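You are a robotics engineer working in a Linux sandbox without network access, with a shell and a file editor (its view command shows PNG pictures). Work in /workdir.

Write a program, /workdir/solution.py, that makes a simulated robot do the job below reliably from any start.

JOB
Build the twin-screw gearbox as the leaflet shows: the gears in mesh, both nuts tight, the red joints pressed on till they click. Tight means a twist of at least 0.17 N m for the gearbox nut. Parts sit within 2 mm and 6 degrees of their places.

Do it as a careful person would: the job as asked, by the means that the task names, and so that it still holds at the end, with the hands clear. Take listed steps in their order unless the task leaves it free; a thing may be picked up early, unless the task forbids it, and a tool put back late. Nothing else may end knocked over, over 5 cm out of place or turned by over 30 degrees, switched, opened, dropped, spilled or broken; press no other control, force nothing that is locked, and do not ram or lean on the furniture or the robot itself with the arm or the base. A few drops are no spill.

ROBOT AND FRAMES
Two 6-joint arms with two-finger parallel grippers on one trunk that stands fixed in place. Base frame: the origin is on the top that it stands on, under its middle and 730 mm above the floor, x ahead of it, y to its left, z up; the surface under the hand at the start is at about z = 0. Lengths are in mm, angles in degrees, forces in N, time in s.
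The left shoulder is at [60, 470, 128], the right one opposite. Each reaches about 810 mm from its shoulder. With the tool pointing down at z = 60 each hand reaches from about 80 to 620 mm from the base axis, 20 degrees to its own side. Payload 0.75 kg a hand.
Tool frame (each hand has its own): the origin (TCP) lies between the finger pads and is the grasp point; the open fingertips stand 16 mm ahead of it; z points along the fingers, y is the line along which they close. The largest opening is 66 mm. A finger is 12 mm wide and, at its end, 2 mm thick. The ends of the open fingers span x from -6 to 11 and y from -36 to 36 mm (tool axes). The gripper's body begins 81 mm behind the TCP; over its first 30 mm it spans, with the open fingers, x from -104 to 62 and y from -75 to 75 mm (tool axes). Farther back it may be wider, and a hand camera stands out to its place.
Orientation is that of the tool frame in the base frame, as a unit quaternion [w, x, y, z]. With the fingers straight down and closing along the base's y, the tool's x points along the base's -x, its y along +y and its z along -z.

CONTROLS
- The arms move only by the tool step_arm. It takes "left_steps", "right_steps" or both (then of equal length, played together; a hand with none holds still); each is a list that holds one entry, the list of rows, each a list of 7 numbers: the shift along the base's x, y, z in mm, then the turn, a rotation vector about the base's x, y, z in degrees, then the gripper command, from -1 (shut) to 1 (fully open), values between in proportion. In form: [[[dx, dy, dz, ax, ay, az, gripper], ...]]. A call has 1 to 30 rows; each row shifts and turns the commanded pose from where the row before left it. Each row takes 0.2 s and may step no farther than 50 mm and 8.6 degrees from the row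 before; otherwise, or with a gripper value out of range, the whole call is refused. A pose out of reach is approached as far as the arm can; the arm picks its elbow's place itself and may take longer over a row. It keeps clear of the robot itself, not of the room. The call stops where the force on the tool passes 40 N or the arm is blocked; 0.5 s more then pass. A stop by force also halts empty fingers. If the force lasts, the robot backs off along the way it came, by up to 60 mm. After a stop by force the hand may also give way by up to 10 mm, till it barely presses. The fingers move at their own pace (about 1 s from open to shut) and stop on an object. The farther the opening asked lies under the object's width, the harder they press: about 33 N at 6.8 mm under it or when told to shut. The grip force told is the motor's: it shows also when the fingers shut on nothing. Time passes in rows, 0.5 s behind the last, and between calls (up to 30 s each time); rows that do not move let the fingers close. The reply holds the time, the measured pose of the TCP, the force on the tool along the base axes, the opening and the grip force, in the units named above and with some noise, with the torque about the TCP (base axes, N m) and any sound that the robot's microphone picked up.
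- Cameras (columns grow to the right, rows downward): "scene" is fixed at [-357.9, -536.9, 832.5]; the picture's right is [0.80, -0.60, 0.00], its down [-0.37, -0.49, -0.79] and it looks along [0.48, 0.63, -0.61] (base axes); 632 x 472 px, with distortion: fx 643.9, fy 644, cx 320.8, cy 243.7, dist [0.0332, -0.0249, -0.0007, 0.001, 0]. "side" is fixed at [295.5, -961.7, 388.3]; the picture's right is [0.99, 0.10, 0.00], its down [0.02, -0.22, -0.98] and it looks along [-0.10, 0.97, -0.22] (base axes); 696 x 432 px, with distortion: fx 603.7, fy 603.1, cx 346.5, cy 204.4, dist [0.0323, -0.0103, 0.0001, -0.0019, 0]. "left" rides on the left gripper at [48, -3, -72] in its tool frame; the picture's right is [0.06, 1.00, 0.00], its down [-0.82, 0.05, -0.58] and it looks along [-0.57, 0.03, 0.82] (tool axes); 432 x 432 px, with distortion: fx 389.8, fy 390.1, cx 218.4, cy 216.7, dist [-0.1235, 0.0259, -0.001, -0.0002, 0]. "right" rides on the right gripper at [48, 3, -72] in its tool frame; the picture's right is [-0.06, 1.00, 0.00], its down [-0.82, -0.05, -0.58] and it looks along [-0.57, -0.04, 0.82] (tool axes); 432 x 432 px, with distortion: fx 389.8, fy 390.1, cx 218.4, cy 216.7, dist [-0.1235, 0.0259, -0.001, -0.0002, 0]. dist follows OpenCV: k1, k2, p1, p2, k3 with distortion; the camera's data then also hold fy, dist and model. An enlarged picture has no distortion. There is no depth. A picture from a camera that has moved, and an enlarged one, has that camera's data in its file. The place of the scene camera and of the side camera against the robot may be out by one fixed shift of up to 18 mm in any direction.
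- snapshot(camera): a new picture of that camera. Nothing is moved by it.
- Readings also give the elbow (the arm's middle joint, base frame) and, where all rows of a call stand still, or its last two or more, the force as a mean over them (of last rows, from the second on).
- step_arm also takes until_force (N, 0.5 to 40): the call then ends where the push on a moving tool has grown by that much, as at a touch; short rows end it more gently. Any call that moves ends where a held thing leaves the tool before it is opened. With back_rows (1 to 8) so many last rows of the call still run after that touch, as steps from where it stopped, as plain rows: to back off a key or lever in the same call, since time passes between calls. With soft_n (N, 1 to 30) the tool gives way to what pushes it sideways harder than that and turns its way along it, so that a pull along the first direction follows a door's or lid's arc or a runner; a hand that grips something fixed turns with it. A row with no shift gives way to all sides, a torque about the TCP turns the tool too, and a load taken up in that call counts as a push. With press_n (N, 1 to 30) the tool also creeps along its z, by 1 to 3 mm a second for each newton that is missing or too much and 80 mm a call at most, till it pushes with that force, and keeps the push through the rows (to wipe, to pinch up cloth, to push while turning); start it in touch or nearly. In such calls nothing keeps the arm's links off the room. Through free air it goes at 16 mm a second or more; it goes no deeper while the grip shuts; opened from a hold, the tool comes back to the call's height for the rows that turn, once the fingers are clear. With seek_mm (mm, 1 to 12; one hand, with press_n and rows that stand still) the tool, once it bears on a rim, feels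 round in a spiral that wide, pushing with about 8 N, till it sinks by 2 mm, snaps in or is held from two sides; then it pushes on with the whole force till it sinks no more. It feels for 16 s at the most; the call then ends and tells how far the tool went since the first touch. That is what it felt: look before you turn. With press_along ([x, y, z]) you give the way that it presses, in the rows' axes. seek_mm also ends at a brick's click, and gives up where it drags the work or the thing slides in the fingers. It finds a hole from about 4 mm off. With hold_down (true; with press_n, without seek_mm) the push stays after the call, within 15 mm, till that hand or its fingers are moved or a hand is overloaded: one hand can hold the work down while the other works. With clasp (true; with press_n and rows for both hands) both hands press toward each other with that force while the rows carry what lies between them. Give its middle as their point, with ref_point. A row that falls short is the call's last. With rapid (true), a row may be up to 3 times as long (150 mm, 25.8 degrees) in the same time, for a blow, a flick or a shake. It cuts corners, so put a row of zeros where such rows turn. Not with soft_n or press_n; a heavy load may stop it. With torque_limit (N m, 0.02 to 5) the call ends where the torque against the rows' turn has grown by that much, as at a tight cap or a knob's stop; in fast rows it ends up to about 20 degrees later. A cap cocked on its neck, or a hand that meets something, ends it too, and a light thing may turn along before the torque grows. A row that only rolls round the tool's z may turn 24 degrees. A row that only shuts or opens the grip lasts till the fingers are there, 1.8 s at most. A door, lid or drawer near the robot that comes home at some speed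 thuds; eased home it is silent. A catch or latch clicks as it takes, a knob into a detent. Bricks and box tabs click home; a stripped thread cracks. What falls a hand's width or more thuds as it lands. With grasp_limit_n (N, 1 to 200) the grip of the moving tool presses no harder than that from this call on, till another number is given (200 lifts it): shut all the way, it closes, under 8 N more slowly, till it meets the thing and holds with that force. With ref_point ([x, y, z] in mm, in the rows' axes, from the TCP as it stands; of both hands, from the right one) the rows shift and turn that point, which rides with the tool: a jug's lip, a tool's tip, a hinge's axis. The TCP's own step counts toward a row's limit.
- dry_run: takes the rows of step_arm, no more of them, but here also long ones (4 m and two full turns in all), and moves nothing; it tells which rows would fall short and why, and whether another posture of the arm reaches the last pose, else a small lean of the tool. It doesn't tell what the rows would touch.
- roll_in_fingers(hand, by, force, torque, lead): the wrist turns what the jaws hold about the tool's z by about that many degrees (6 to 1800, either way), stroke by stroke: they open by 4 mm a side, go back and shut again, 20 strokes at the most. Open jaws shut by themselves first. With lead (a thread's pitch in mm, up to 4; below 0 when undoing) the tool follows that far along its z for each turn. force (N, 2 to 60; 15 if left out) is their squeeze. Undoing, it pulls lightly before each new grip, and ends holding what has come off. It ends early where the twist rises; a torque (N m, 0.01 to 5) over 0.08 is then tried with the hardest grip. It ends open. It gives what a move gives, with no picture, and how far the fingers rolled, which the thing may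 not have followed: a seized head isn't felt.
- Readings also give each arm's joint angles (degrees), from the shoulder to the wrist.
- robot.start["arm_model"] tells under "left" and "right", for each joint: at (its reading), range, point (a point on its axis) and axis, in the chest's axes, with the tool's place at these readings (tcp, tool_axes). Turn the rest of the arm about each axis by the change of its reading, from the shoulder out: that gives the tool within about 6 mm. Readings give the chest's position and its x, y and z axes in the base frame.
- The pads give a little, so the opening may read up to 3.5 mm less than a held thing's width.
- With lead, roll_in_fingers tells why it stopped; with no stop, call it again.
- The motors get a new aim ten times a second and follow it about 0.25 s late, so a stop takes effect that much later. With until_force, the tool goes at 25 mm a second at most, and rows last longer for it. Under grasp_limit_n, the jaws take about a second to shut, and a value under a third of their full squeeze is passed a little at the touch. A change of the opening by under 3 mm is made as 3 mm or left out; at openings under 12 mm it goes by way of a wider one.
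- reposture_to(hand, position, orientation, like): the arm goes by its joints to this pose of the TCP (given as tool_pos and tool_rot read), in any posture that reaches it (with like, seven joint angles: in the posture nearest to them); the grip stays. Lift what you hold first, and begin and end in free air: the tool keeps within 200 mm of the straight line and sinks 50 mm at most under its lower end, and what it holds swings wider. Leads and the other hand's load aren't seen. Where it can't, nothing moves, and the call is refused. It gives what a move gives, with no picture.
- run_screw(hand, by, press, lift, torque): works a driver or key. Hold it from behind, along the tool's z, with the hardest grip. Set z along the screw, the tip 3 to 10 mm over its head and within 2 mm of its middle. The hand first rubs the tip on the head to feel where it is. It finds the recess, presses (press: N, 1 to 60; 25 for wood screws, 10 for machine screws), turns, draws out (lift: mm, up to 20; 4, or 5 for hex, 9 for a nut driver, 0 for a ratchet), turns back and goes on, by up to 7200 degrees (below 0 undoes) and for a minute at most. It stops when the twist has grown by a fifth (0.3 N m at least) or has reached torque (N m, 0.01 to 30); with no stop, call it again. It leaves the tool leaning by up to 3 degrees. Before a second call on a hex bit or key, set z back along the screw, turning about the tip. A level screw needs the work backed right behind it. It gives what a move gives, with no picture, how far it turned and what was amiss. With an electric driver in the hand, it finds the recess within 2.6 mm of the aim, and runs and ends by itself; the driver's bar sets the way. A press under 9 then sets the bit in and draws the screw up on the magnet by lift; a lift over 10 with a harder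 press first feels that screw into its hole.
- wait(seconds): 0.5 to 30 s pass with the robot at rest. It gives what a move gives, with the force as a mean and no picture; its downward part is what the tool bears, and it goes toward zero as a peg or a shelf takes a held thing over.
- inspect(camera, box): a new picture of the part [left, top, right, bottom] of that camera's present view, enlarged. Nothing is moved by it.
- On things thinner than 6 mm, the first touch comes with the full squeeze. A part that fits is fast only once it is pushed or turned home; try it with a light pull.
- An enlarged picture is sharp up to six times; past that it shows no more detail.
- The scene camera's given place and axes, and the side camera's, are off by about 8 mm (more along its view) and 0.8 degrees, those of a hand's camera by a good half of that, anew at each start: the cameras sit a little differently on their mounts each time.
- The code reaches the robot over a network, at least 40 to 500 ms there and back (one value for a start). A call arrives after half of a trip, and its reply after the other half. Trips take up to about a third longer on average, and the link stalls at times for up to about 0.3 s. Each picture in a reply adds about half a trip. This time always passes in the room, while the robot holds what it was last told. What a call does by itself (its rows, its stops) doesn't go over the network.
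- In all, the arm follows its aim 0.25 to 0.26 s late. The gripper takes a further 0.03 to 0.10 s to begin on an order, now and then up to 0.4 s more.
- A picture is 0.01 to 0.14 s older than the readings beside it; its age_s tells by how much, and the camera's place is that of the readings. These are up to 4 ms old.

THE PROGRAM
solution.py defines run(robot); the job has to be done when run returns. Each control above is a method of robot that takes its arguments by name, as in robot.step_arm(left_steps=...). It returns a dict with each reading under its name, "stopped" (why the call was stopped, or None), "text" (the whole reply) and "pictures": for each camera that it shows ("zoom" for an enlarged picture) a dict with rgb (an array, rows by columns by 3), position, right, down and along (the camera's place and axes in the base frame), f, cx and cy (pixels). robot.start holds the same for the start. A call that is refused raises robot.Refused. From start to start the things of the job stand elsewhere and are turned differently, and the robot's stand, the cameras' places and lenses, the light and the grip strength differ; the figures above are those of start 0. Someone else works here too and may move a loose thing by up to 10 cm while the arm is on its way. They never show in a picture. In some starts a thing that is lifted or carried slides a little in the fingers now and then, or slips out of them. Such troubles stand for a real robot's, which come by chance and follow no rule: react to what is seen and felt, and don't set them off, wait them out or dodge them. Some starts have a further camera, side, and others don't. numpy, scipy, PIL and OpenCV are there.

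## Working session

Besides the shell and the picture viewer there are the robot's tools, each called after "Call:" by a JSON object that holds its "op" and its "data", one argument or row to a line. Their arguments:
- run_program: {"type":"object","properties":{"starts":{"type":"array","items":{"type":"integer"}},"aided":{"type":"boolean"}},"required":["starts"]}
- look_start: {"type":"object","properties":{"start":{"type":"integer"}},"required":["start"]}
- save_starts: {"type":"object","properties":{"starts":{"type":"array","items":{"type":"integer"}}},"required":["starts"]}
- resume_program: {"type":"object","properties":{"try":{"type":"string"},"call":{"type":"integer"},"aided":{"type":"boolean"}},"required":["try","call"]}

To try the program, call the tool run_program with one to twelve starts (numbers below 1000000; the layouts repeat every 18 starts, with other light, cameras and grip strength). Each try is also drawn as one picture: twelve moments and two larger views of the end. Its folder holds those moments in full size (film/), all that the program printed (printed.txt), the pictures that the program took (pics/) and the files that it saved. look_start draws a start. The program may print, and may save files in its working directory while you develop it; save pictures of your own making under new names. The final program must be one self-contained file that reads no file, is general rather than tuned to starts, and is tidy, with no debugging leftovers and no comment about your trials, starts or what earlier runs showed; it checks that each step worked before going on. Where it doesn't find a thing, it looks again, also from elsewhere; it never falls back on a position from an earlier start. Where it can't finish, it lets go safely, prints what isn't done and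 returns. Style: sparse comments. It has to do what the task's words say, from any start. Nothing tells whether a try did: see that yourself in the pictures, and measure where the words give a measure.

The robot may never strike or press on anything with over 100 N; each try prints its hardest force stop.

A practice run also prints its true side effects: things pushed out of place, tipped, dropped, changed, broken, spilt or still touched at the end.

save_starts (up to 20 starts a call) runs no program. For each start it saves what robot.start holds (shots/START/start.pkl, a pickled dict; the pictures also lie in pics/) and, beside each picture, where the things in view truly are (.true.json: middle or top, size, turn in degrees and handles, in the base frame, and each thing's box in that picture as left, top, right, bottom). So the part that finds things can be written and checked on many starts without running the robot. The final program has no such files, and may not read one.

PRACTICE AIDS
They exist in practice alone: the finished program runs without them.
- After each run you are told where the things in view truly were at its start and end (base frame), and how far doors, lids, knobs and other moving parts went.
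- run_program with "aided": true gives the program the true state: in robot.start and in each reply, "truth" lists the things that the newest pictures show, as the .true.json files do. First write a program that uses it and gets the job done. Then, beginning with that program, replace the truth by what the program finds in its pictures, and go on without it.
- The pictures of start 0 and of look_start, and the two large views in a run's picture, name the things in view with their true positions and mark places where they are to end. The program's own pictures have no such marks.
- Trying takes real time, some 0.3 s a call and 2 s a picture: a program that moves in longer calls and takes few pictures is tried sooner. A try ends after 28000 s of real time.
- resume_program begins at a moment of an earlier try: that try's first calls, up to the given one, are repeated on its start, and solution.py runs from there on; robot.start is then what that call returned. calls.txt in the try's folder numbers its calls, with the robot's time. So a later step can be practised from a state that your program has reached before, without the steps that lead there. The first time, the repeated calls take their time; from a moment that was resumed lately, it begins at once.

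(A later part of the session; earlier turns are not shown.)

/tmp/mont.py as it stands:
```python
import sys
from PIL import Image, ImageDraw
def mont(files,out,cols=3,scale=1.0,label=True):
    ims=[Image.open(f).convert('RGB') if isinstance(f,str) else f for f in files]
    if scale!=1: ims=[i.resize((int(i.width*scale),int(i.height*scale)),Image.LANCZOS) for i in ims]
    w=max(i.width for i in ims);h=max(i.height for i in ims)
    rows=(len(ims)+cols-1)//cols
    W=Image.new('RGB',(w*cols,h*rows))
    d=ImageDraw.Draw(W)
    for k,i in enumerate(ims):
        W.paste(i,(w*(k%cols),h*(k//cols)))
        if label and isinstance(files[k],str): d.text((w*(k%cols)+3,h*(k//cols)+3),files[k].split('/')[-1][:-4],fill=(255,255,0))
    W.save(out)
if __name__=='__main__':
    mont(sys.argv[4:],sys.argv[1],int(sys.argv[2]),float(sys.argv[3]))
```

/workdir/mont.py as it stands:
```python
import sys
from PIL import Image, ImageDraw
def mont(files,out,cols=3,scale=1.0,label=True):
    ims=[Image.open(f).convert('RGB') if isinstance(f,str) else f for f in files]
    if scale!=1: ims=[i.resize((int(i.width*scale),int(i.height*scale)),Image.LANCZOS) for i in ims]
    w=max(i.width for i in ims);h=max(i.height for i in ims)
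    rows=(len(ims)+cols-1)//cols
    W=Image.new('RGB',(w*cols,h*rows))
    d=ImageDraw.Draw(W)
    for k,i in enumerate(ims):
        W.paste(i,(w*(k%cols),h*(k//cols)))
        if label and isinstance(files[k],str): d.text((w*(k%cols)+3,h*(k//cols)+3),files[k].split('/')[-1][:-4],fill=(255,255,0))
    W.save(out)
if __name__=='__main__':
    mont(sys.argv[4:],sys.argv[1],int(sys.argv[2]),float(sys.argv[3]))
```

View /tmp/m.png

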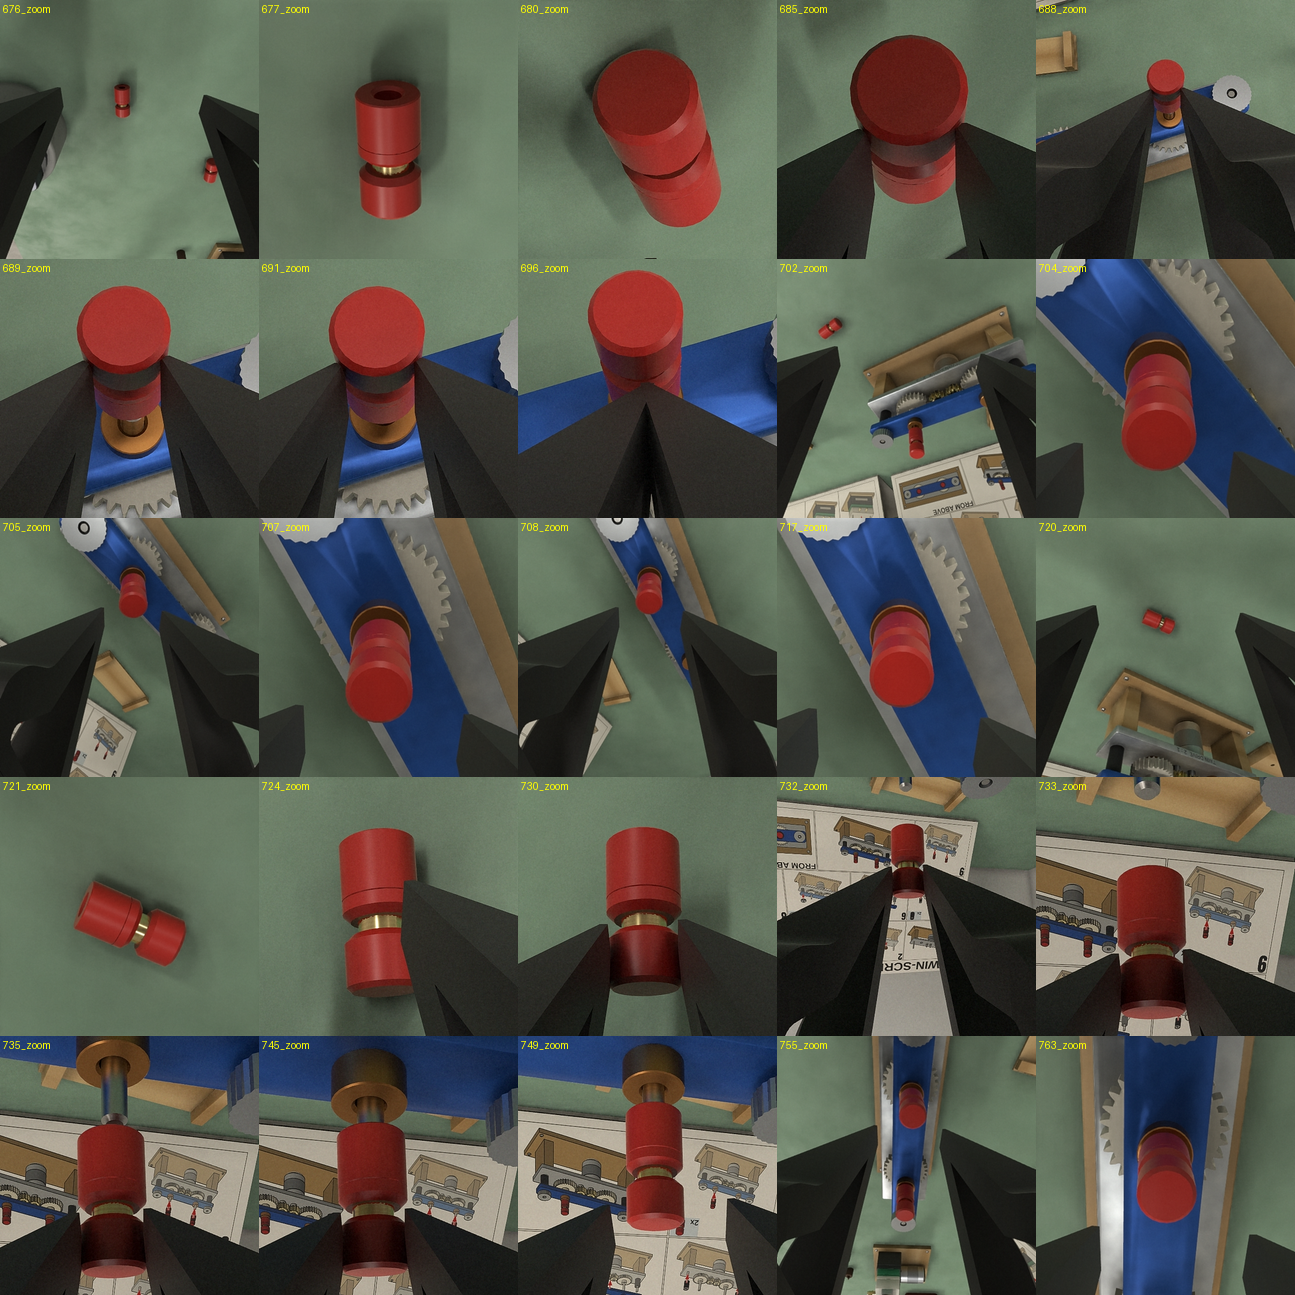

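Call:
{"op": "run_program", "data": {
  "starts": [75,76,77,78,79,80,4711,20264,333337,580021,777780,912345]
}}

```text
start 75: the program ran to its end; ended at 1854 s after 734 calls; force stops 0; side effects: none; picture: runs/034_start75/film.png
truly, at the start (base frame, mm): bronze bush middle [141.0, 60.0, 8.0], turned 99.0 degrees; bronze bush middle [412.0, 190.0, 8.0], turned 151.0 degrees; bronze bush middle [336.0, -175.0, 8.0], turned -101.0 degrees; bronze bush middle [379.0, -142.0, 8.0], turned -10.0 degrees; large gear middle [202.0, 412.0, 32.0], turned 20.0 degrees; small gear middle [88.0, 160.0, 6.0], turned 120.0 degrees; spacer sleeve middle [307.0, 109.0, 14.0], turned -43.0 degrees; large gear middle [344.0, 282.0, 32.0], turned 73.0 degrees; small gear middle [131.0, 273.0, 6.0], turned -56.0 degrees; spacer sleeve middle [298.0, 11.0, 14.0], turned 7.0 degrees; bearing bar middle [375.0, 39.0, 17.0], turned -93.0 degrees; gearbox nut middle [177.0, -79.0, 7.0], turned -139.0 degrees; drive joint middle [96.0, -2.0, 8.0], turned 50.0 degrees; gearbox nut middle [177.0, -188.0, 7.0], turned 77.0 degrees; drive joint middle [234.0, -66.0, 7.0], turned -133.0 degrees; pump nut middle [220.0, -255.0, 96.0], turned -90.0 degrees
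truly, at the end (base frame, mm): bronze bush middle [240.0, 102.0, 75.0], turned 166.0 degrees; bronze bush middle [240.0, 18.0, 75.0], turned -44.0 degrees; bronze bush middle [240.0, 101.0, 110.0], turned 169.0 degrees; bronze bush middle [240.0, 18.0, 110.0], turned 55.0 degrees; large gear middle [240.0, 102.0, 100.0], turned -70.0 degrees; small gear middle [240.0, 70.0, 88.0], turned -168.0 degrees; spacer sleeve middle [240.0, -24.0, 88.0], turned 3.0 degrees; large gear middle [240.0, 18.0, 100.0], turned 77.0 degrees; small gear middle [240.0, 50.0, 88.0], turned 102.0 degrees; spacer sleeve middle [240.0, 144.0, 88.0], turned -99.0 degrees; bearing bar middle [240.0, 59.0, 106.0], turned -90.0 degrees; gearbox nut middle [240.0, -24.0, 116.0], turned -51.0 degrees; drive joint middle [240.0, 18.0, 135.0], turned 95.0 degrees; gearbox nut middle [240.0, 144.0, 116.0], turned 102.0 degrees; drive joint middle [240.0, 101.0, 135.0], turned 58.0 degrees; pump nut middle [220.0, -345.0, 96.0], turned -90.0 degrees
Trying again: the bush is not where it was.

start 76: the program ran to its end; ended at 1545 s after 726 calls; force stops 0; side effects: none; picture: runs/034_start76/film.png
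truly, at the start (base frame, mm): bronze bush middle [208.0, 46.0, 8.0], turned -175.0 degrees; bronze bush middle [425.0, -39.0, 8.0], turned 142.0 degrees; bronze bush middle [466.0, -80.0, 8.0], turned -163.0 degrees; bronze bush middle [410.0, 130.0, 8.0], turned 33.0 degrees; large gear middle [522.0, 373.0, 32.0], turned -153.0 degrees; small gear middle [187.0, 170.0, 6.0], turned -147.0 degrees; spacer sleeve middle [207.0, 113.0, 14.0], turned -50.0 degrees; large gear middle [259.0, 312.0, 32.0], turned -177.0 degrees; small gear middle [278.0, 80.0, 6.0], turned 15.0 degrees; spacer sleeve middle [425.0, 15.0, 14.0], turned 123.0 degrees; bearing bar middle [465.0, 88.0, 17.0], turned -90.0 degrees; gearbox nut middle [320.0, -119.0, 7.0], turned -103.0 degrees; drive joint middle [118.0, -4.0, 8.0], turned -53.0 degrees; gearbox nut middle [252.0, -12.0, 7.0], turned 24.0 degrees; drive joint middle [177.0, 2.0, 8.0], turned 5.0 degrees; gear holder middle [340.0, 285.0, 10.0], turned -90.0 degrees
truly, at the end (base frame, mm): bronze bush middle [340.0, 102.0, 75.0], turned 169.0 degrees; bronze bush middle [340.0, 17.0, 110.0], turned 95.0 degrees; bronze bush middle [340.0, 102.0, 110.0], turned 48.0 degrees; bronze bush middle [340.0, 18.0, 75.0], turned 63.0 degrees; large gear middle [340.0, 102.0, 100.0], turned 122.0 degrees; small gear middle [340.0, 49.0, 88.0], turned -79.0 degrees; spacer sleeve middle [340.0, 144.0, 88.0], turned -19.0 degrees; large gear middle [340.0, 18.0, 100.0], turned 13.0 degrees; small gear middle [340.0, 70.0, 88.0], turned -64.0 degrees; spacer sleeve middle [340.0, -24.0, 88.0], turned 138.0 degrees; bearing bar middle [340.0, 60.0, 106.0], turned -90.0 degrees; gearbox nut middle [340.0, -24.0, 116.0], turned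 -169.0 degrees; drive joint middle [340.0, 102.0, 135.0], turned -72.0 degrees; gearbox nut middle [340.0, 144.0, 116.0], turned 44.0 degrees; drive joint middle [340.0, 18.0, 135.0], turned 105.0 degrees; pump nut middle [320.0, -345.0, 96.0], turned -90.0 degrees

start 77: the program ran to its end; ended at 1469 s after 734 calls; force stops 0; side effects: none; picture: runs/034_start77/film.png
truly, at the start (base frame, mm): bronze bush middle [267.0, 154.0, 8.0], turned -108.0 degrees; bronze bush middle [401.0, 207.0, 8.0], turned 173.0 degrees; bronze bush middle [421.0, 4.0, 8.0], turned -21.0 degrees; large gear middle [317.0, 431.0, 32.0], turned -134.0 degrees; small gear middle [253.0, 15.0, 6.0], turned 66.0 degrees; spacer sleeve middle [221.0, 182.0, 14.0], turned 15.0 degrees; large gear middle [114.0, 346.0, 32.0], turned -60.0 degrees; small gear middle [217.0, 250.0, 6.0], turned -127.0 degrees; spacer sleeve middle [547.0, 375.0, 14.0], turned -70.0 degrees; bearing bar middle [461.0, 143.0, 17.0], turned -84.0 degrees; gearbox nut middle [222.0, -130.0, 7.0], turned -135.0 degrees; drive joint middle [199.0, -82.0, 8.0], turned 139.0 degrees; gearbox nut middle [434.0, -59.0, 7.0], turned -177.0 degrees; drive joint middle [274.0, 109.0, 8.0], turned -124.0 degrees; gear holder middle [340.0, 285.0, 10.0], turned -90.0 degrees; pump nut middle [320.0, -345.0, 96.0], turned -90.0 degrees
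truly, at the end (base frame, mm): bronze bush middle [341.0, 18.0, 110.0], turned 104.0 degrees; bronze bush middle [340.0, 18.0, 75.0], turned 157.0 degrees; bronze bush middle [341.0, 102.0, 110.0], turned -74.0 degrees; bronze bush middle [340.0, 102.0, 75.0], turned 171.0 degrees; large gear middle [341.0, 102.0, 100.0], turned 71.0 degrees; small gear middle [340.0, 70.0, 88.0], turned 113.0 degrees; spacer sleeve middle [340.0, -24.0, 88.0], turned -178.0 degrees; large gear middle [341.0, 18.0, 100.0], turned 78.0 degrees; small gear middle [340.0, 49.0, 88.0], turned 26.0 degrees; spacer sleeve middle [341.0, 144.0, 88.0], turned -145.0 degrees; bearing bar middle [340.0, 60.0, 106.0], turned -90.0 degrees; gearbox nut middle [340.0, -24.0, 116.0], turned 128.0 degrees; drive joint middle [341.0, 102.0, 135.0], turned -122.0 degrees; gearbox nut middle [340.0, 144.0, 116.0], turned 131.0 degrees; drive joint middle [340.0, 18.0, 135.0], turned 156.0 degrees; pump nut middle [320.0, -345.0, 96.0], turned -90.0 degrees
Trying again: the bush is not where it was.

start 78: the program ran to its end; ended at 1582 s after 752 calls; force stops 0; side effects: none; picture: runs/034_start78/film.png
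truly, at the start (base frame, mm): bronze bush middle [266.0, 21.0, 8.0], turned -7.0 degrees; bronze bush middle [430.0, 175.0, 8.0], turned 118.0 degrees; bronze bush middle [346.0, -122.0, 8.0], turned -77.0 degrees; bronze bush middle [312.0, -87.0, 8.0], turned -3.0 degrees; large gear middle [369.0, 379.0, 27.0], turned 111.0 degrees; small gear middle [262.0, 151.0, 6.0], turned 71.0 degrees; spacer sleeve middle [211.0, 148.0, 14.0], turned -178.0 degrees; large gear middle [89.0, 247.0, 32.0], turned 3.0 degrees; small gear middle [432.0, 216.0, 6.0], turned 103.0 degrees; spacer sleeve middle [457.0, 269.0, 14.0], turned -111.0 degrees; bearing bar middle [459.0, 48.0, 17.0], turned -83.0 degrees; gearbox nut middle [271.0, -159.0, 7.0], turned 12.0 degrees; drive joint middle [479.0, -130.0, 8.0], turned 27.0 degrees; gearbox nut middle [231.0, 203.0, 7.0], turned 37.0 degrees; drive joint middle [198.0, 44.0, 8.0], turned 56.0 degrees; pump nut middle [320.0, -255.0, 96.0], turned -90.0 degrees
truly, at the end (base frame, mm): bronze bush middle [340.0, 102.0, 75.0], turned -101.0 degrees; bronze bush middle [340.0, 18.0, 75.0], turned 127.0 degrees; bronze bush middle [340.0, 102.0, 110.0], turned -13.0 degrees; bronze bush middle [340.0, 18.0, 110.0], turned 58.0 degrees; large gear middle [340.0, 18.0, 100.0], turned 126.0 degrees; small gear middle [340.0, 50.0, 88.0], turned -46.0 degrees; spacer sleeve middle [340.0, -24.0, 88.0], turned -58.0 degrees; large gear middle [340.0, 102.0, 100.0], turned -54.0 degrees; small gear middle [340.0, 70.0, 88.0], turned 86.0 degrees; spacer sleeve middle [340.0, 144.0, 88.0], turned 98.0 degrees; bearing bar middle [341.0, 60.0, 106.0], turned -90.0 degrees; gearbox nut middle [340.0, -24.0, 116.0], turned -75.0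 degrees; drive joint middle [340.0, 103.0, 135.0], turned -119.0 degrees; gearbox nut middle [340.0, 144.0, 116.0], turned -10.0 degrees; drive joint middle [340.0, 18.0, 135.0], turned 108.0 degrees; pump nut middle [320.0, -345.0, 96.0], turned -90.0 degrees

start 79: the program ran to its end; ended at 1088 s after 540 calls; force stops 0; side effects: none; picture: runs/034_start79/film.png
truly, at the start (base frame, mm): bronze bush middle [450.0, -72.0, 8.0], turned -165.0 degrees; bronze bush middle [400.0, 243.0, 8.0], turned 70.0 degrees; bronze bush middle [248.0, 56.0, 8.0], turned -107.0 degrees; bronze bush middle [201.0, 31.0, 8.0], turned 89.0 degrees; large gear middle [489.0, 213.0, 32.0], turned 76.0 degrees; small gear middle [337.0, 412.0, 6.0], turned 179.0 degrees; spacer sleeve middle [506.0, 330.0, 14.0], turned 155.0 degrees; large gear middle [408.0, 303.0, 32.0], turned 71.0 degrees; small gear middle [258.0, 157.0, 6.0], turned 105.0 degrees; spacer sleeve middle [429.0, 368.0, 14.0], turned 155.0 degrees; bearing bar middle [465.0, 54.0, 17.0], turned -91.0 degrees; gearbox nut middle [138.0, 53.0, 7.0], turned 83.0 degrees; drive joint middle [225.0, 230.0, 8.0], turned 126.0 degrees; gearbox nut middle [405.0, 36.0, 7.0], turned 117.0 degrees; drive joint middle [486.0, -134.0, 8.0], turned 65.0 degrees; pump nut middle [320.0, -345.0, 96.0], turned -90.0 degrees
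truly, at the end (base frame, mm): bronze bush middle [450.0, -72.0, 8.0], turned -165.0 degrees; bronze bush middle [340.0, 18.0, 75.0], turned 56.0 degrees; bronze bush middle [340.0, 102.0, 75.0], turned -168.0 degrees; bronze bush middle [201.0, 31.0, 8.0], turned 89.0 degrees; large gear middle [339.0, 18.0, 100.0], turned -90.0 degrees; small gear middle [340.0, 71.0, 88.0], turned 39.0 degrees; spacer sleeve middle [340.0, -24.0, 88.0], turned -130.0 degrees; large gear middle [340.0, 101.0, 100.0], turned 7.0 degrees; small gear middle [340.0, 50.0, 88.0], turned -27.0 degrees; spacer sleeve middle [340.0, 144.0, 88.0], turned 20.0 degrees; bearing bar middle [340.0, 61.0, 106.0], turned -90.0 degrees; gearbox nut middle [169.0, -27.0, 7.0], turned 97.0 degrees; drive joint middle [225.0, 230.0, 8.0], turned 126.0 degrees; gearbox nut middle [340.0, -24.0, 122.0], turned 9.0 degrees; drive joint middle [486.0, -134.0, 8.0], turned 65.0 degrees; pump nut middle [320.0, -345.0, 96.0], turned -90.0 degrees
Trying again: the nut does not show at its place.
Trying again: the right arm was stopped: it meets something.
Trying again: the right arm was stopped: it meets something.
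Trying again: the right arm was stopped: it meets something.
Trying again: the right arm was stopped: it meets something.
Trying again: the right arm was stopped: it meets something.
Trying again: the right arm was stopped: it meets something.
Given up: the nut slid in the fingers. Not done: nut, nut, bush, bush, joint, joint.

start 80: the program ran to its end; ended at 1650 s after 779 calls; force stops 0; side effects: none; picture: runs/034_start80/film.png
truly, at the start (base frame, mm): bronze bush middle [339.0, -73.0, 8.0], turned -69.0 degrees; bronze bush middle [302.0, 404.0, 8.0], turned 53.0 degrees; bronze bush middle [81.0, 264.0, 8.0], turned 131.0 degrees; bronze bush middle [90.0, -83.0, 8.0], turned 74.0 degrees; large gear middle [-41.0, 254.0, 32.0], turned -174.0 degrees; small gear middle [258.0, 478.0, 6.0], turned -48.0 degrees; spacer sleeve middle [164.0, 175.0, 14.0], turned -3.0 degrees; large gear middle [174.0, 326.0, 27.0], turned -72.0 degrees; small gear middle [405.0, 380.0, 6.0], turned -146.0 degrees; spacer sleeve middle [237.0, 433.0, 14.0], turned 98.0 degrees; bearing bar middle [324.0, 220.0, 17.0], turned -95.0 degrees; gearbox nut middle [127.0, 109.0, 7.0], turned 65.0 degrees; drive joint middle [197.0, -117.0, 8.0], turned -168.0 degrees; gearbox nut middle [95.0, -9.0, 7.0], turned 56.0 degrees; drive joint middle [372.0, -19.0, 8.0], turned 145.0 degrees; pump nut middle [220.0, -295.0, 96.0], turned -90.0 degrees
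truly, at the end (base frame, mm): bronze bush middle [240.0, 152.0, 110.0], turned 12.0 degrees; bronze bush middle [240.0, 68.0, 75.0], turned 101.0 degrees; bronze bush middle [240.0, 152.0, 75.0], turned 147.0 degrees; bronze bush middle [240.0, 68.0, 110.0], turned 151.0 degrees; large gear middle [240.0, 152.0, 100.0], turned -135.0 degrees; small gear middle [240.0, 121.0, 88.0], turned -143.0 degrees; spacer sleeve middle [240.0, 26.0, 88.0], turned -167.0 degrees; large gear middle [240.0, 68.0, 100.0], turned 13.0 degrees; small gear middle [240.0, 100.0, 88.0], turned -101.0 degrees; spacer sleeve middle [240.0, 194.0, 88.0], turned 54.0 degrees; bearing bar middle [240.0, 110.0, 106.0], turned 90.0 degrees; gearbox nut middle [240.0, 26.0, 116.0], turned -170.0 degrees; drive joint middle [240.0, 152.0, 135.0], turned -150.0 degrees; gearbox nut middle [240.0, 194.0, 116.0], turned -49.0 degrees; drive joint middle [240.0, 68.0, 135.0], turned 86.0 degrees; pump nut middle [220.0, -295.0, 96.0], turned -90.0 degrees
Trying again: the left arm was stopped: stopped in row 6 (left hand): the held thing left the tool; the commanded pose is now the measured one.
Trying again: the bush is not where it was.

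start 4711: the program ran to its end; ended at 1589 s after 734 calls; force stops 0; side effects: none; picture: runs/034_start4711/film.png
truly, at the start (base frame, mm): bronze bush middle [485.0, 401.0, 8.0], turned -20.0 degrees; bronze bush middle [504.0, 113.0, 8.0], turned 158.0 degrees; bronze bush middle [134.0, 45.0, 8.0], turned -125.0 degrees; bronze bush middle [410.0, -96.0, 8.0], turned -168.0 degrees; large gear middle [146.0, 135.0, 32.0], turned 62.0 degrees; small gear middle [383.0, 230.0, 6.0], turned -144.0 degrees; spacer sleeve middle [221.0, 265.0, 14.0], turned -50.0 degrees; large gear middle [363.0, 482.0, 32.0], turned 17.0 degrees; small gear middle [212.0, 141.0, 6.0], turned 163.0 degrees; spacer sleeve middle [170.0, 210.0, 14.0], turned 130.0 degrees; bearing bar middle [453.0, 203.0, 17.0], turned -93.0 degrees; gearbox nut middle [249.0, 62.0, 7.0], turned 30.0 degrees; drive joint middle [434.0, 56.0, 8.0], turned -29.0 degrees; gearbox nut middle [449.0, -159.0, 7.0], turned -93.0 degrees; drive joint middle [509.0, 58.0, 8.0], turned 90.0 degrees; gear holder middle [340.0, 335.0, 10.0], turned -90.0 degrees
truly, at the end (base frame, mm): bronze bush middle [340.0, 152.0, 75.0], turned 172.0 degrees; bronze bush middle [340.0, 68.0, 110.0], turned 13.0 degrees; bronze bush middle [340.0, 68.0, 75.0], turned 36.0 degrees; bronze bush middle [340.0, 152.0, 110.0], turned 110.0 degrees; large gear middle [340.0, 68.0, 100.0], turned -154.0 degrees; small gear middle [340.0, 121.0, 88.0], turned 38.0 degrees; spacer sleeve middle [340.0, 26.0, 88.0], turned 23.0 degrees; large gear middle [340.0, 152.0, 100.0], turned 32.0 degrees; small gear middle [340.0, 100.0, 88.0], turned -104.0 degrees; spacer sleeve middle [340.0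, 194.0, 88.0], turned 173.0 degrees; bearing bar middle [341.0, 110.0, 106.0], turned -90.0 degrees; gearbox nut middle [340.0, 26.0, 116.0], turned -168.0 degrees; drive joint middle [340.0, 68.0, 135.0], turned 103.0 degrees; gearbox nut middle [340.0, 194.0, 116.0], turned -109.0 degrees; drive joint middle [341.0, 152.0, 135.0], turned -119.0 degrees; pump nut middle [320.0, -295.0, 96.0], turned -90.0 degrees

start 20264: the program ran to its end; ended at 1613 s after 756 calls; force stops 0; side effects: none; picture: runs/034_start20264/film.png
truly, at the start (base frame, mm): bronze bush middle [92.0, -75.0, 8.0], turned -12.0 degrees; bronze bush middle [508.0, 201.0, 8.0], turned -121.0 degrees; bronze bush middle [405.0, 67.0, 8.0], turned 75.0 degrees; bronze bush middle [311.0, -174.0, 8.0], turned -127.0 degrees; large gear middle [488.0, 345.0, 32.0], turned -27.0 degrees; small gear middle [425.0, 212.0, 6.0], turned -147.0 degrees; spacer sleeve middle [76.0, 182.0, 14.0], turned -117.0 degrees; large gear middle [142.0, 252.0, 32.0], turned 171.0 degrees; small gear middle [252.0, 361.0, 6.0], turned -34.0 degrees; spacer sleeve middle [286.0, 424.0, 14.0], turned 157.0 degrees; bearing bar middle [477.0, -24.0, 17.0], turned -83.0 degrees; gearbox nut middle [260.0, 13.0, 7.0], turned 11.0 degrees; drive joint middle [259.0, 121.0, 8.0], turned 3.0 degrees; gearbox nut middle [285.0, 68.0, 7.0], turned -35.0 degrees; drive joint middle [195.0, 55.0, 8.0], turned 138.0 degrees; pump nut middle [320.0, -345.0, 96.0], turned -90.0 degrees
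truly, at the end (base frame, mm): bronze bush middle [340.0, 19.0, 110.0], turned 119.0 degrees; bronze bush middle [340.0, 102.0, 75.0], turned 101.0 degrees; bronze bush middle [340.0, 18.0, 75.0], turned -59.0 degrees; bronze bush middle [341.0, 102.0, 110.0], turned -97.0 degrees; large gear middle [340.0, 102.0, 100.0], turned -173.0 degrees; small gear middle [340.0, 70.0, 88.0], turned 167.0 degrees; spacer sleeve middle [341.0, -24.0, 88.0], turned -72.0 degrees; large gear middle [340.0, 18.0, 100.0], turned -50.0 degrees; small gear middle [340.0, 49.0, 88.0], turned 128.0 degrees; spacer sleeve middle [340.0, 144.0, 88.0], turned 144.0 degrees; bearing bar middle [340.0, 61.0, 106.0], turned -90.0 degrees; gearbox nut middle [340.0, -24.0, 116.0], turned 32.0 degrees; drive joint middle [340.0, 18.0, 135.0], turned -83.0 degrees; gearbox nut middle [340.0, 144.0, 116.0], turned 37.0 degrees; drive joint middle [340.0, 102.0, 135.0], turned -120.0 degrees; pump nut middle [320.0, -345.0, 96.0], turned -90.0 degrees

start 333337: the program ran to its end; ended at 1602 s after 769 calls; force stops 0; side effects: none; picture: runs/034_start333337/film.png
truly, at the start (base frame, mm): bronze bush middle [485.0, 401.0, 8.0], turned -20.0 degrees; bronze bush middle [504.0, 113.0, 8.0], turned 158.0 degrees; bronze bush middle [134.0, 45.0, 8.0], turned -125.0 degrees; bronze bush middle [410.0, -96.0, 8.0], turned -168.0 degrees; large gear middle [146.0, 135.0, 32.0], turned 62.0 degrees; small gear middle [383.0, 230.0, 6.0], turned -144.0 degrees; spacer sleeve middle [221.0, 265.0, 14.0], turned -50.0 degrees; large gear middle [363.0, 482.0, 32.0], turned 17.0 degrees; small gear middle [212.0, 141.0, 6.0], turned 163.0 degrees; spacer sleeve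 middle [170.0, 210.0, 14.0], turned 130.0 degrees; bearing bar middle [453.0, 203.0, 17.0], turned -93.0 degrees; gearbox nut middle [249.0, 62.0, 7.0], turned 30.0 degrees; drive joint middle [434.0, 56.0, 8.0], turned -29.0 degrees; gearbox nut middle [449.0, -159.0, 7.0], turned -93.0 degrees; drive joint middle [509.0, 58.0, 8.0], turned 90.0 degrees; pump nut middle [320.0, -295.0, 96.0], turned -90.0 degrees
truly, at the end (base frame, mm): bronze bush middle [340.0, 152.0, 75.0], turned 173.0 degrees; bronze bush middle [340.0, 68.0, 110.0], turned 8.0 degrees; bronze bush middle [340.0, 68.0, 75.0], turned -35.0 degrees; bronze bush middle [340.0, 152.0, 110.0], turned 169.0 degrees; large gear middle [340.0, 68.0, 100.0], turned -116.0 degrees; small gear middle [340.0, 99.0, 88.0], turned -155.0 degrees; spacer sleeve middle [340.0, 26.0, 88.0], turned -7.0 degrees; large gear middle [340.0, 152.0, 100.0], turned 44.0 degrees; small gear middle [340.0, 121.0, 88.0], turned -88.0 degrees; spacer sleeve middle [341.0, 194.0, 88.0], turned 173.0 degrees; bearing bar middle [341.0, 110.0, 106.0], turned -90.0 degrees; gearbox nut middle [340.0, 26.0, 116.0], turned -170.0 degrees; drive joint middle [340.0, 68.0, 135.0], turned 101.0 degrees; gearbox nut middle [340.0, 194.0, 116.0], turned -87.0 degrees; drive joint middle [340.0, 152.0, 135.0], turned -111.0 degrees; pump nut middle [320.0, -295.0, 96.0], turned -90.0 degrees
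Trying again: the small gear is not where it was.
Trying again: the right arm was stopped: stopped in row 29 (right hand): the held thing left the tool; the commanded pose is now the measured one.

start 580021: the program ran to its end; ended at 1775 s after 785 calls; force stops 0; side effects: none; picture: runs/034_start580021/film.png
truly, at the start (base frame, mm): bronze bush middle [450.0, -72.0, 8.0], turned -165.0 degrees; bronze bush middle [400.0, 243.0, 8.0], turned 70.0 degrees; bronze bush middle [248.0, 56.0, 8.0], turned -107.0 degrees; bronze bush middle [201.0, 31.0, 8.0], turned 89.0 degrees; large gear middle [489.0, 213.0, 32.0], turned 76.0 degrees; small gear middle [337.0, 412.0, 6.0], turned 179.0 degrees; spacer sleeve middle [506.0, 330.0, 14.0], turned 155.0 degrees; large gear middle [408.0, 303.0, 32.0], turned 71.0 degrees; small gear middle [258.0, 157.0, 6.0], turned 105.0 degrees; spacer sleeve middle [429.0, 368.0, 14.0], turned 155.0 degrees; bearing bar middle [465.0, 54.0, 17.0], turned -91.0 degrees; gearbox nut middle [138.0, 53.0, 7.0], turned 83.0 degrees; drive joint middle [225.0, 230.0, 8.0], turned 126.0 degrees; gearbox nut middle [405.0, 36.0, 7.0], turned 117.0 degrees; drive joint middle [486.0, -134.0, 8.0], turned 65.0 degrees; pump nut middle [320.0, -345.0, 96.0], turned -90.0 degrees
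truly, at the end (base frame, mm): bronze bush middle [340.0, 103.0, 110.0], turned -32.0 degrees; bronze bush middle [340.0, 18.0, 75.0], turned 101.0 degrees; bronze bush middle [340.0, 18.0, 110.0], turned -29.0 degrees; bronze bush middle [340.0, 102.0, 75.0], turned -168.0 degrees; large gear middle [340.0, 103.0, 100.0], turned -42.0 degrees; small gear middle [340.0, 70.0, 88.0], turned 11.0 degrees; spacer sleeve middle [339.0, -24.0, 88.0], turned -131.0 degrees; large gear middle [340.0, 18.0, 100.0], turned -116.0 degrees; small gear middle [340.0, 49.0, 88.0], turned -25.0 degrees; spacer sleeve middle [340.0, 144.0, 88.0], turned 21.0 degrees; bearing bar middle [340.0, 61.0, 106.0], turned -90.0 degrees; gearbox nut middle [340.0, -24.0, 116.0], turned 21.0 degrees; drive joint middle [340.0, 18.0, 135.0], turned -118.0 degrees; gearbox nut middle [340.0, 144.0, 116.0], turned -160.0 degrees; drive joint middle [340.0, 103.0, 135.0], turned -107.0 degrees; pump nut middle [320.0, -345.0, 96.0], turned -90.0 degrees
Trying again: the bush is not where it was.

start 777780: the program ran to its end; ended at 1468 s after 745 calls; force stops 0; side effects: none; picture: runs/034_start777780/film.png
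truly, at the start (base frame, mm): bronze bush middle [151.0, 178.0, 8.0], turned -98.0 degrees; bronze bush middle [178.0, 369.0, 8.0], turned -99.0 degrees; bronze bush middle [403.0, -59.0, 8.0], turned 109.0 degrees; bronze bush middle [341.0, 140.0, 8.0], turned 62.0 degrees; large gear middle [7.0, 318.0, 32.0], turned 69.0 degrees; small gear middle [224.0, 231.0, 6.0], turned 165.0 degrees; spacer sleeve middle [70.0, 117.0, 14.0], turned -158.0 degrees; large gear middle [396.0, 375.0, 32.0], turned -164.0 degrees; small gear middle [174.0, 299.0, 6.0], turned -115.0 degrees; spacer sleeve middle [367.0, 233.0, 14.0], turned -91.0 degrees; bearing bar middle [434.0, 206.0, 17.0], turned -99.0 degrees; gearbox nut middle [191.0, 6.0, 7.0], turned -36.0 degrees; drive joint middle [211.0, 142.0, 8.0], turned -110.0 degrees; gearbox nut middle [381.0, 62.0, 7.0], turned -121.0 degrees; drive joint middle [151.0, -124.0, 8.0], turned -24.0 degrees; pump nut middle [270.0, -295.0, 96.0], turned -90.0 degrees
truly, at the end (base frame, mm): bronze bush middle [290.0, 152.0, 75.0], turned -81.0 degrees; bronze bush middle [290.0, 68.0, 75.0], turned -39.0 degrees; bronze bush middle [290.0, 152.0, 110.0], turned 33.0 degrees; bronze bush middle [290.0, 68.0, 110.0], turned -168.0 degrees; large gear middle [290.0, 152.0, 100.0], turned 111.0 degrees; small gear middle [290.0, 99.0, 88.0], turned 52.0 degrees; spacer sleeve middle [291.0, 194.0, 88.0], turned 97.0 degrees; large gear middle [290.0, 68.0, 100.0], turned -52.0 degrees; small gear middle [290.0, 120.0, 88.0], turned -93.0 degrees; spacer sleeve middle [290.0, 26.0, 88.0], turned -17.0 degrees; bearing bar middle [290.0, 109.0, 106.0], turned -90.0 degrees; gearbox nut middle [290.0, 194.0, 116.0], turned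 -97.0 degrees; drive joint middle [290.0, 68.0, 135.0], turned -166.0 degrees; gearbox nut middle [290.0, 26.0, 116.0], turned -123.0 degrees; drive joint middle [289.0, 152.0, 135.0], turned -55.0 degrees; pump nut middle [270.0, -295.0, 96.0], turned -90.0 degrees
Trying again: the right arm was stopped: stopped in row 23 (right hand): the held thing left the tool; the commanded pose is now the measured one.

start 912345: the program ran to its end; ended at 1479 s after 706 calls; force stops 0; side effects: none; picture: runs/034_start912345/film.png
truly, at the start (base frame, mm): bronze bush middle [453.0, 270.0, 8.0], turned -17.0 degrees; bronze bush middle [422.0, 16.0, 8.0], turned 136.0 degrees; bronze bush middle [163.0, 27.0, 8.0], turned 30.0 degrees; bronze bush middle [398.0, 198.0, 8.0], turned -28.0 degrees; large gear middle [393.0, 92.0, 32.0], turned 15.0 degrees; small gear middle [94.0, 139.0, 6.0], turned 16.0 degrees; spacer sleeve middle [120.0, 304.0, 14.0], turned -54.0 degrees; large gear middle [174.0, 384.0, 32.0], turned 130.0 degrees; small gear middle [456.0, 325.0, 6.0], turned -23.0 degrees; spacer sleeve middle [516.0, 291.0, 14.0], turned 130.0 degrees; bearing bar middle [489.0, 138.0, 17.0], turned -100.0 degrees; gearbox nut middle [220.0, 37.0, 7.0], turned 52.0 degrees; drive joint middle [224.0, -49.0, 8.0], turned 97.0 degrees; gearbox nut middle [473.0, -43.0, 7.0], turned -50.0 degrees; drive joint middle [110.0, 40.0, 8.0], turned -86.0 degrees; pump nut middle [320.0, -345.0, 96.0], turned -90.0 degrees
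truly, at the end (base frame, mm): bronze bush middle [340.0, 102.0, 75.0], turned -78.0 degrees; bronze bush middle [340.0, 102.0, 110.0], turned 12.0 degrees; bronze bush middle [340.0, 18.0, 110.0], turned 134.0 degrees; bronze bush middle [340.0, 18.0, 75.0], turned -12.0 degrees; large gear middle [340.0, 102.0, 100.0], turned 84.0 degrees; small gear middle [340.0, 50.0, 88.0], turned 128.0 degrees; spacer sleeve middle [340.0, -23.0, 88.0], turned 49.0 degrees; large gear middle [340.0, 18.0, 100.0], turned -103.0 degrees; small gear middle [340.0, 71.0, 88.0], turned -168.0 degrees; spacer sleeve middle [340.0, 145.0, 88.0], turned -6.0 degrees; bearing bar middle [340.0, 60.0, 106.0], turned -90.0 degrees; gearbox nut middle [340.0, -24.0, 116.0], turned 44.0 degrees; drive joint middle [340.0, 102.0, 135.0], turned 74.0 degrees; gearbox nut middle [340.0, 144.0, 116.0], turned -122.0 degrees; drive joint middle [340.0, 19.0, 135.0], turned -141.0 degrees; pump nut middle [320.0, -345.0, 96.0], turned -90.0 degrees
Trying again: the nut is not where it was.
```

```bash
cd /workdir; ls runs/034_start79/pics | grep png | tail -62 | tr '\n' ' '; echo; sed -n 405,470p runs/034_start79/calls.txt | tr '\n' ';'
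```

```text
343_zoom.png 346_zoom.png 354_zoom.png 355_zoom.png 359_zoom.png 364_zoom.png 366_zoom.png 367_zoom.png 369_zoom.png 375_zoom.png 379_zoom.png 383_zoom.png 384_zoom.png 387_zoom.png 388_zoom.png 392_zoom.png 398_zoom.png 401_zoom.png 402_zoom.png 404_zoom.png 413_zoom.png 415_zoom.png 417_zoom.png 428_zoom.png 437_zoom.png 438_zoom.png 441_zoom.png 446_zoom.png 448_zoom.png 449_zoom.png 451_zoom.png 463_zoom.png 465_zoom.png 467_zoom.png 477_zoom.png 478_zoom.png 481_zoom.png 491_zoom.png 499_zoom.png 500_zoom.png 504_zoom.png 510_zoom.png 512_zoom.png 513_zoom.png 515_zoom.png 525_zoom.png 526_zoom.png 528_zoom.png 539_zoom.png 547_zoom.png 548_zoom.png 551_zoom.png 558_zoom.png 560_zoom.png 561_zoom.png 563_zoom.png 572_zoom.png 573_zoom.png 575_zoom.png 584_zoom.png 586_zoom.png 588_zoom.png 
405 812.2 s step_arm;406 813.7 s step_arm;407 815.3 s step_arm;408 816.9 s step_arm;409 818.4 s step_arm;410 820.3 s step_arm;411 831.1 s step_arm;412 832.4 s step_arm;413 832.6 s inspect;414 834.8 s step_arm;415 835.0 s inspect;416 836.9 s step_arm;417 837.1 s inspect;418 839.2 s step_arm;419 840.8 s step_arm;420 842.3 s step_arm;421 843.9 s step_arm;422 845.5 s step_arm;423 847.0 s step_arm;424 848.5 s step_arm;425 850.8 s step_arm;426 856.1 s step_arm;427 856.3 s inspect;428 856.7 s inspect;429 858.8 s step_arm;430 859.1 s inspect;431 861.2 s step_arm;432 862.7 s step_arm;433 864.3 s step_arm;434 865.8 s step_arm;435 867.3 s step_arm;436 868.9 s step_arm;437 870.4 s step_arm;438 873.0 s step_arm;439 876.9 s step_arm;440 877.1 s inspect;441 879.0 s step_arm;442 880.9 s step_arm;443 882.4 s step_arm;444 883.6 s step_arm;445 885.5 s step_arm;446 891.2 s step_arm;447 896.8 s step_arm;448 897.0 s inspect;449 897.6 s inspect;450 904.1 s step_arm;451 909.8 s step_arm;452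 910.0 s inspect;453 911.8 s step_arm;454 913.6 s step_arm;455 915.2 s step_arm;456 916.6 s step_arm;457 918.5 s step_arm;458 918.8 s inspect;459 922.6 s step_arm;460 922.9 s inspect;461 923.2 s inspect;462 925.3 s step_arm;463 925.6 s inspect;464 927.6 s step_arm;465 929.2 s step_arm;466 930.7 s step_arm;467 932.3 s step_arm;468 933.9 s step_arm;469 935.4 s step_arm;470 938.0 s step_arm;
```

```bash
cd /workdir && P=runs/034_start79/pics; python3 mont.py /tmp/m.png 5 0.6 $(for n in 383 384 387 392 398 401 402 404 413 415 417 428 437 438 441 446 448 449 451 463 465 467 477 478 481; do echo $P/${n}_zoom.png; done)
```

```text
(no output)
```

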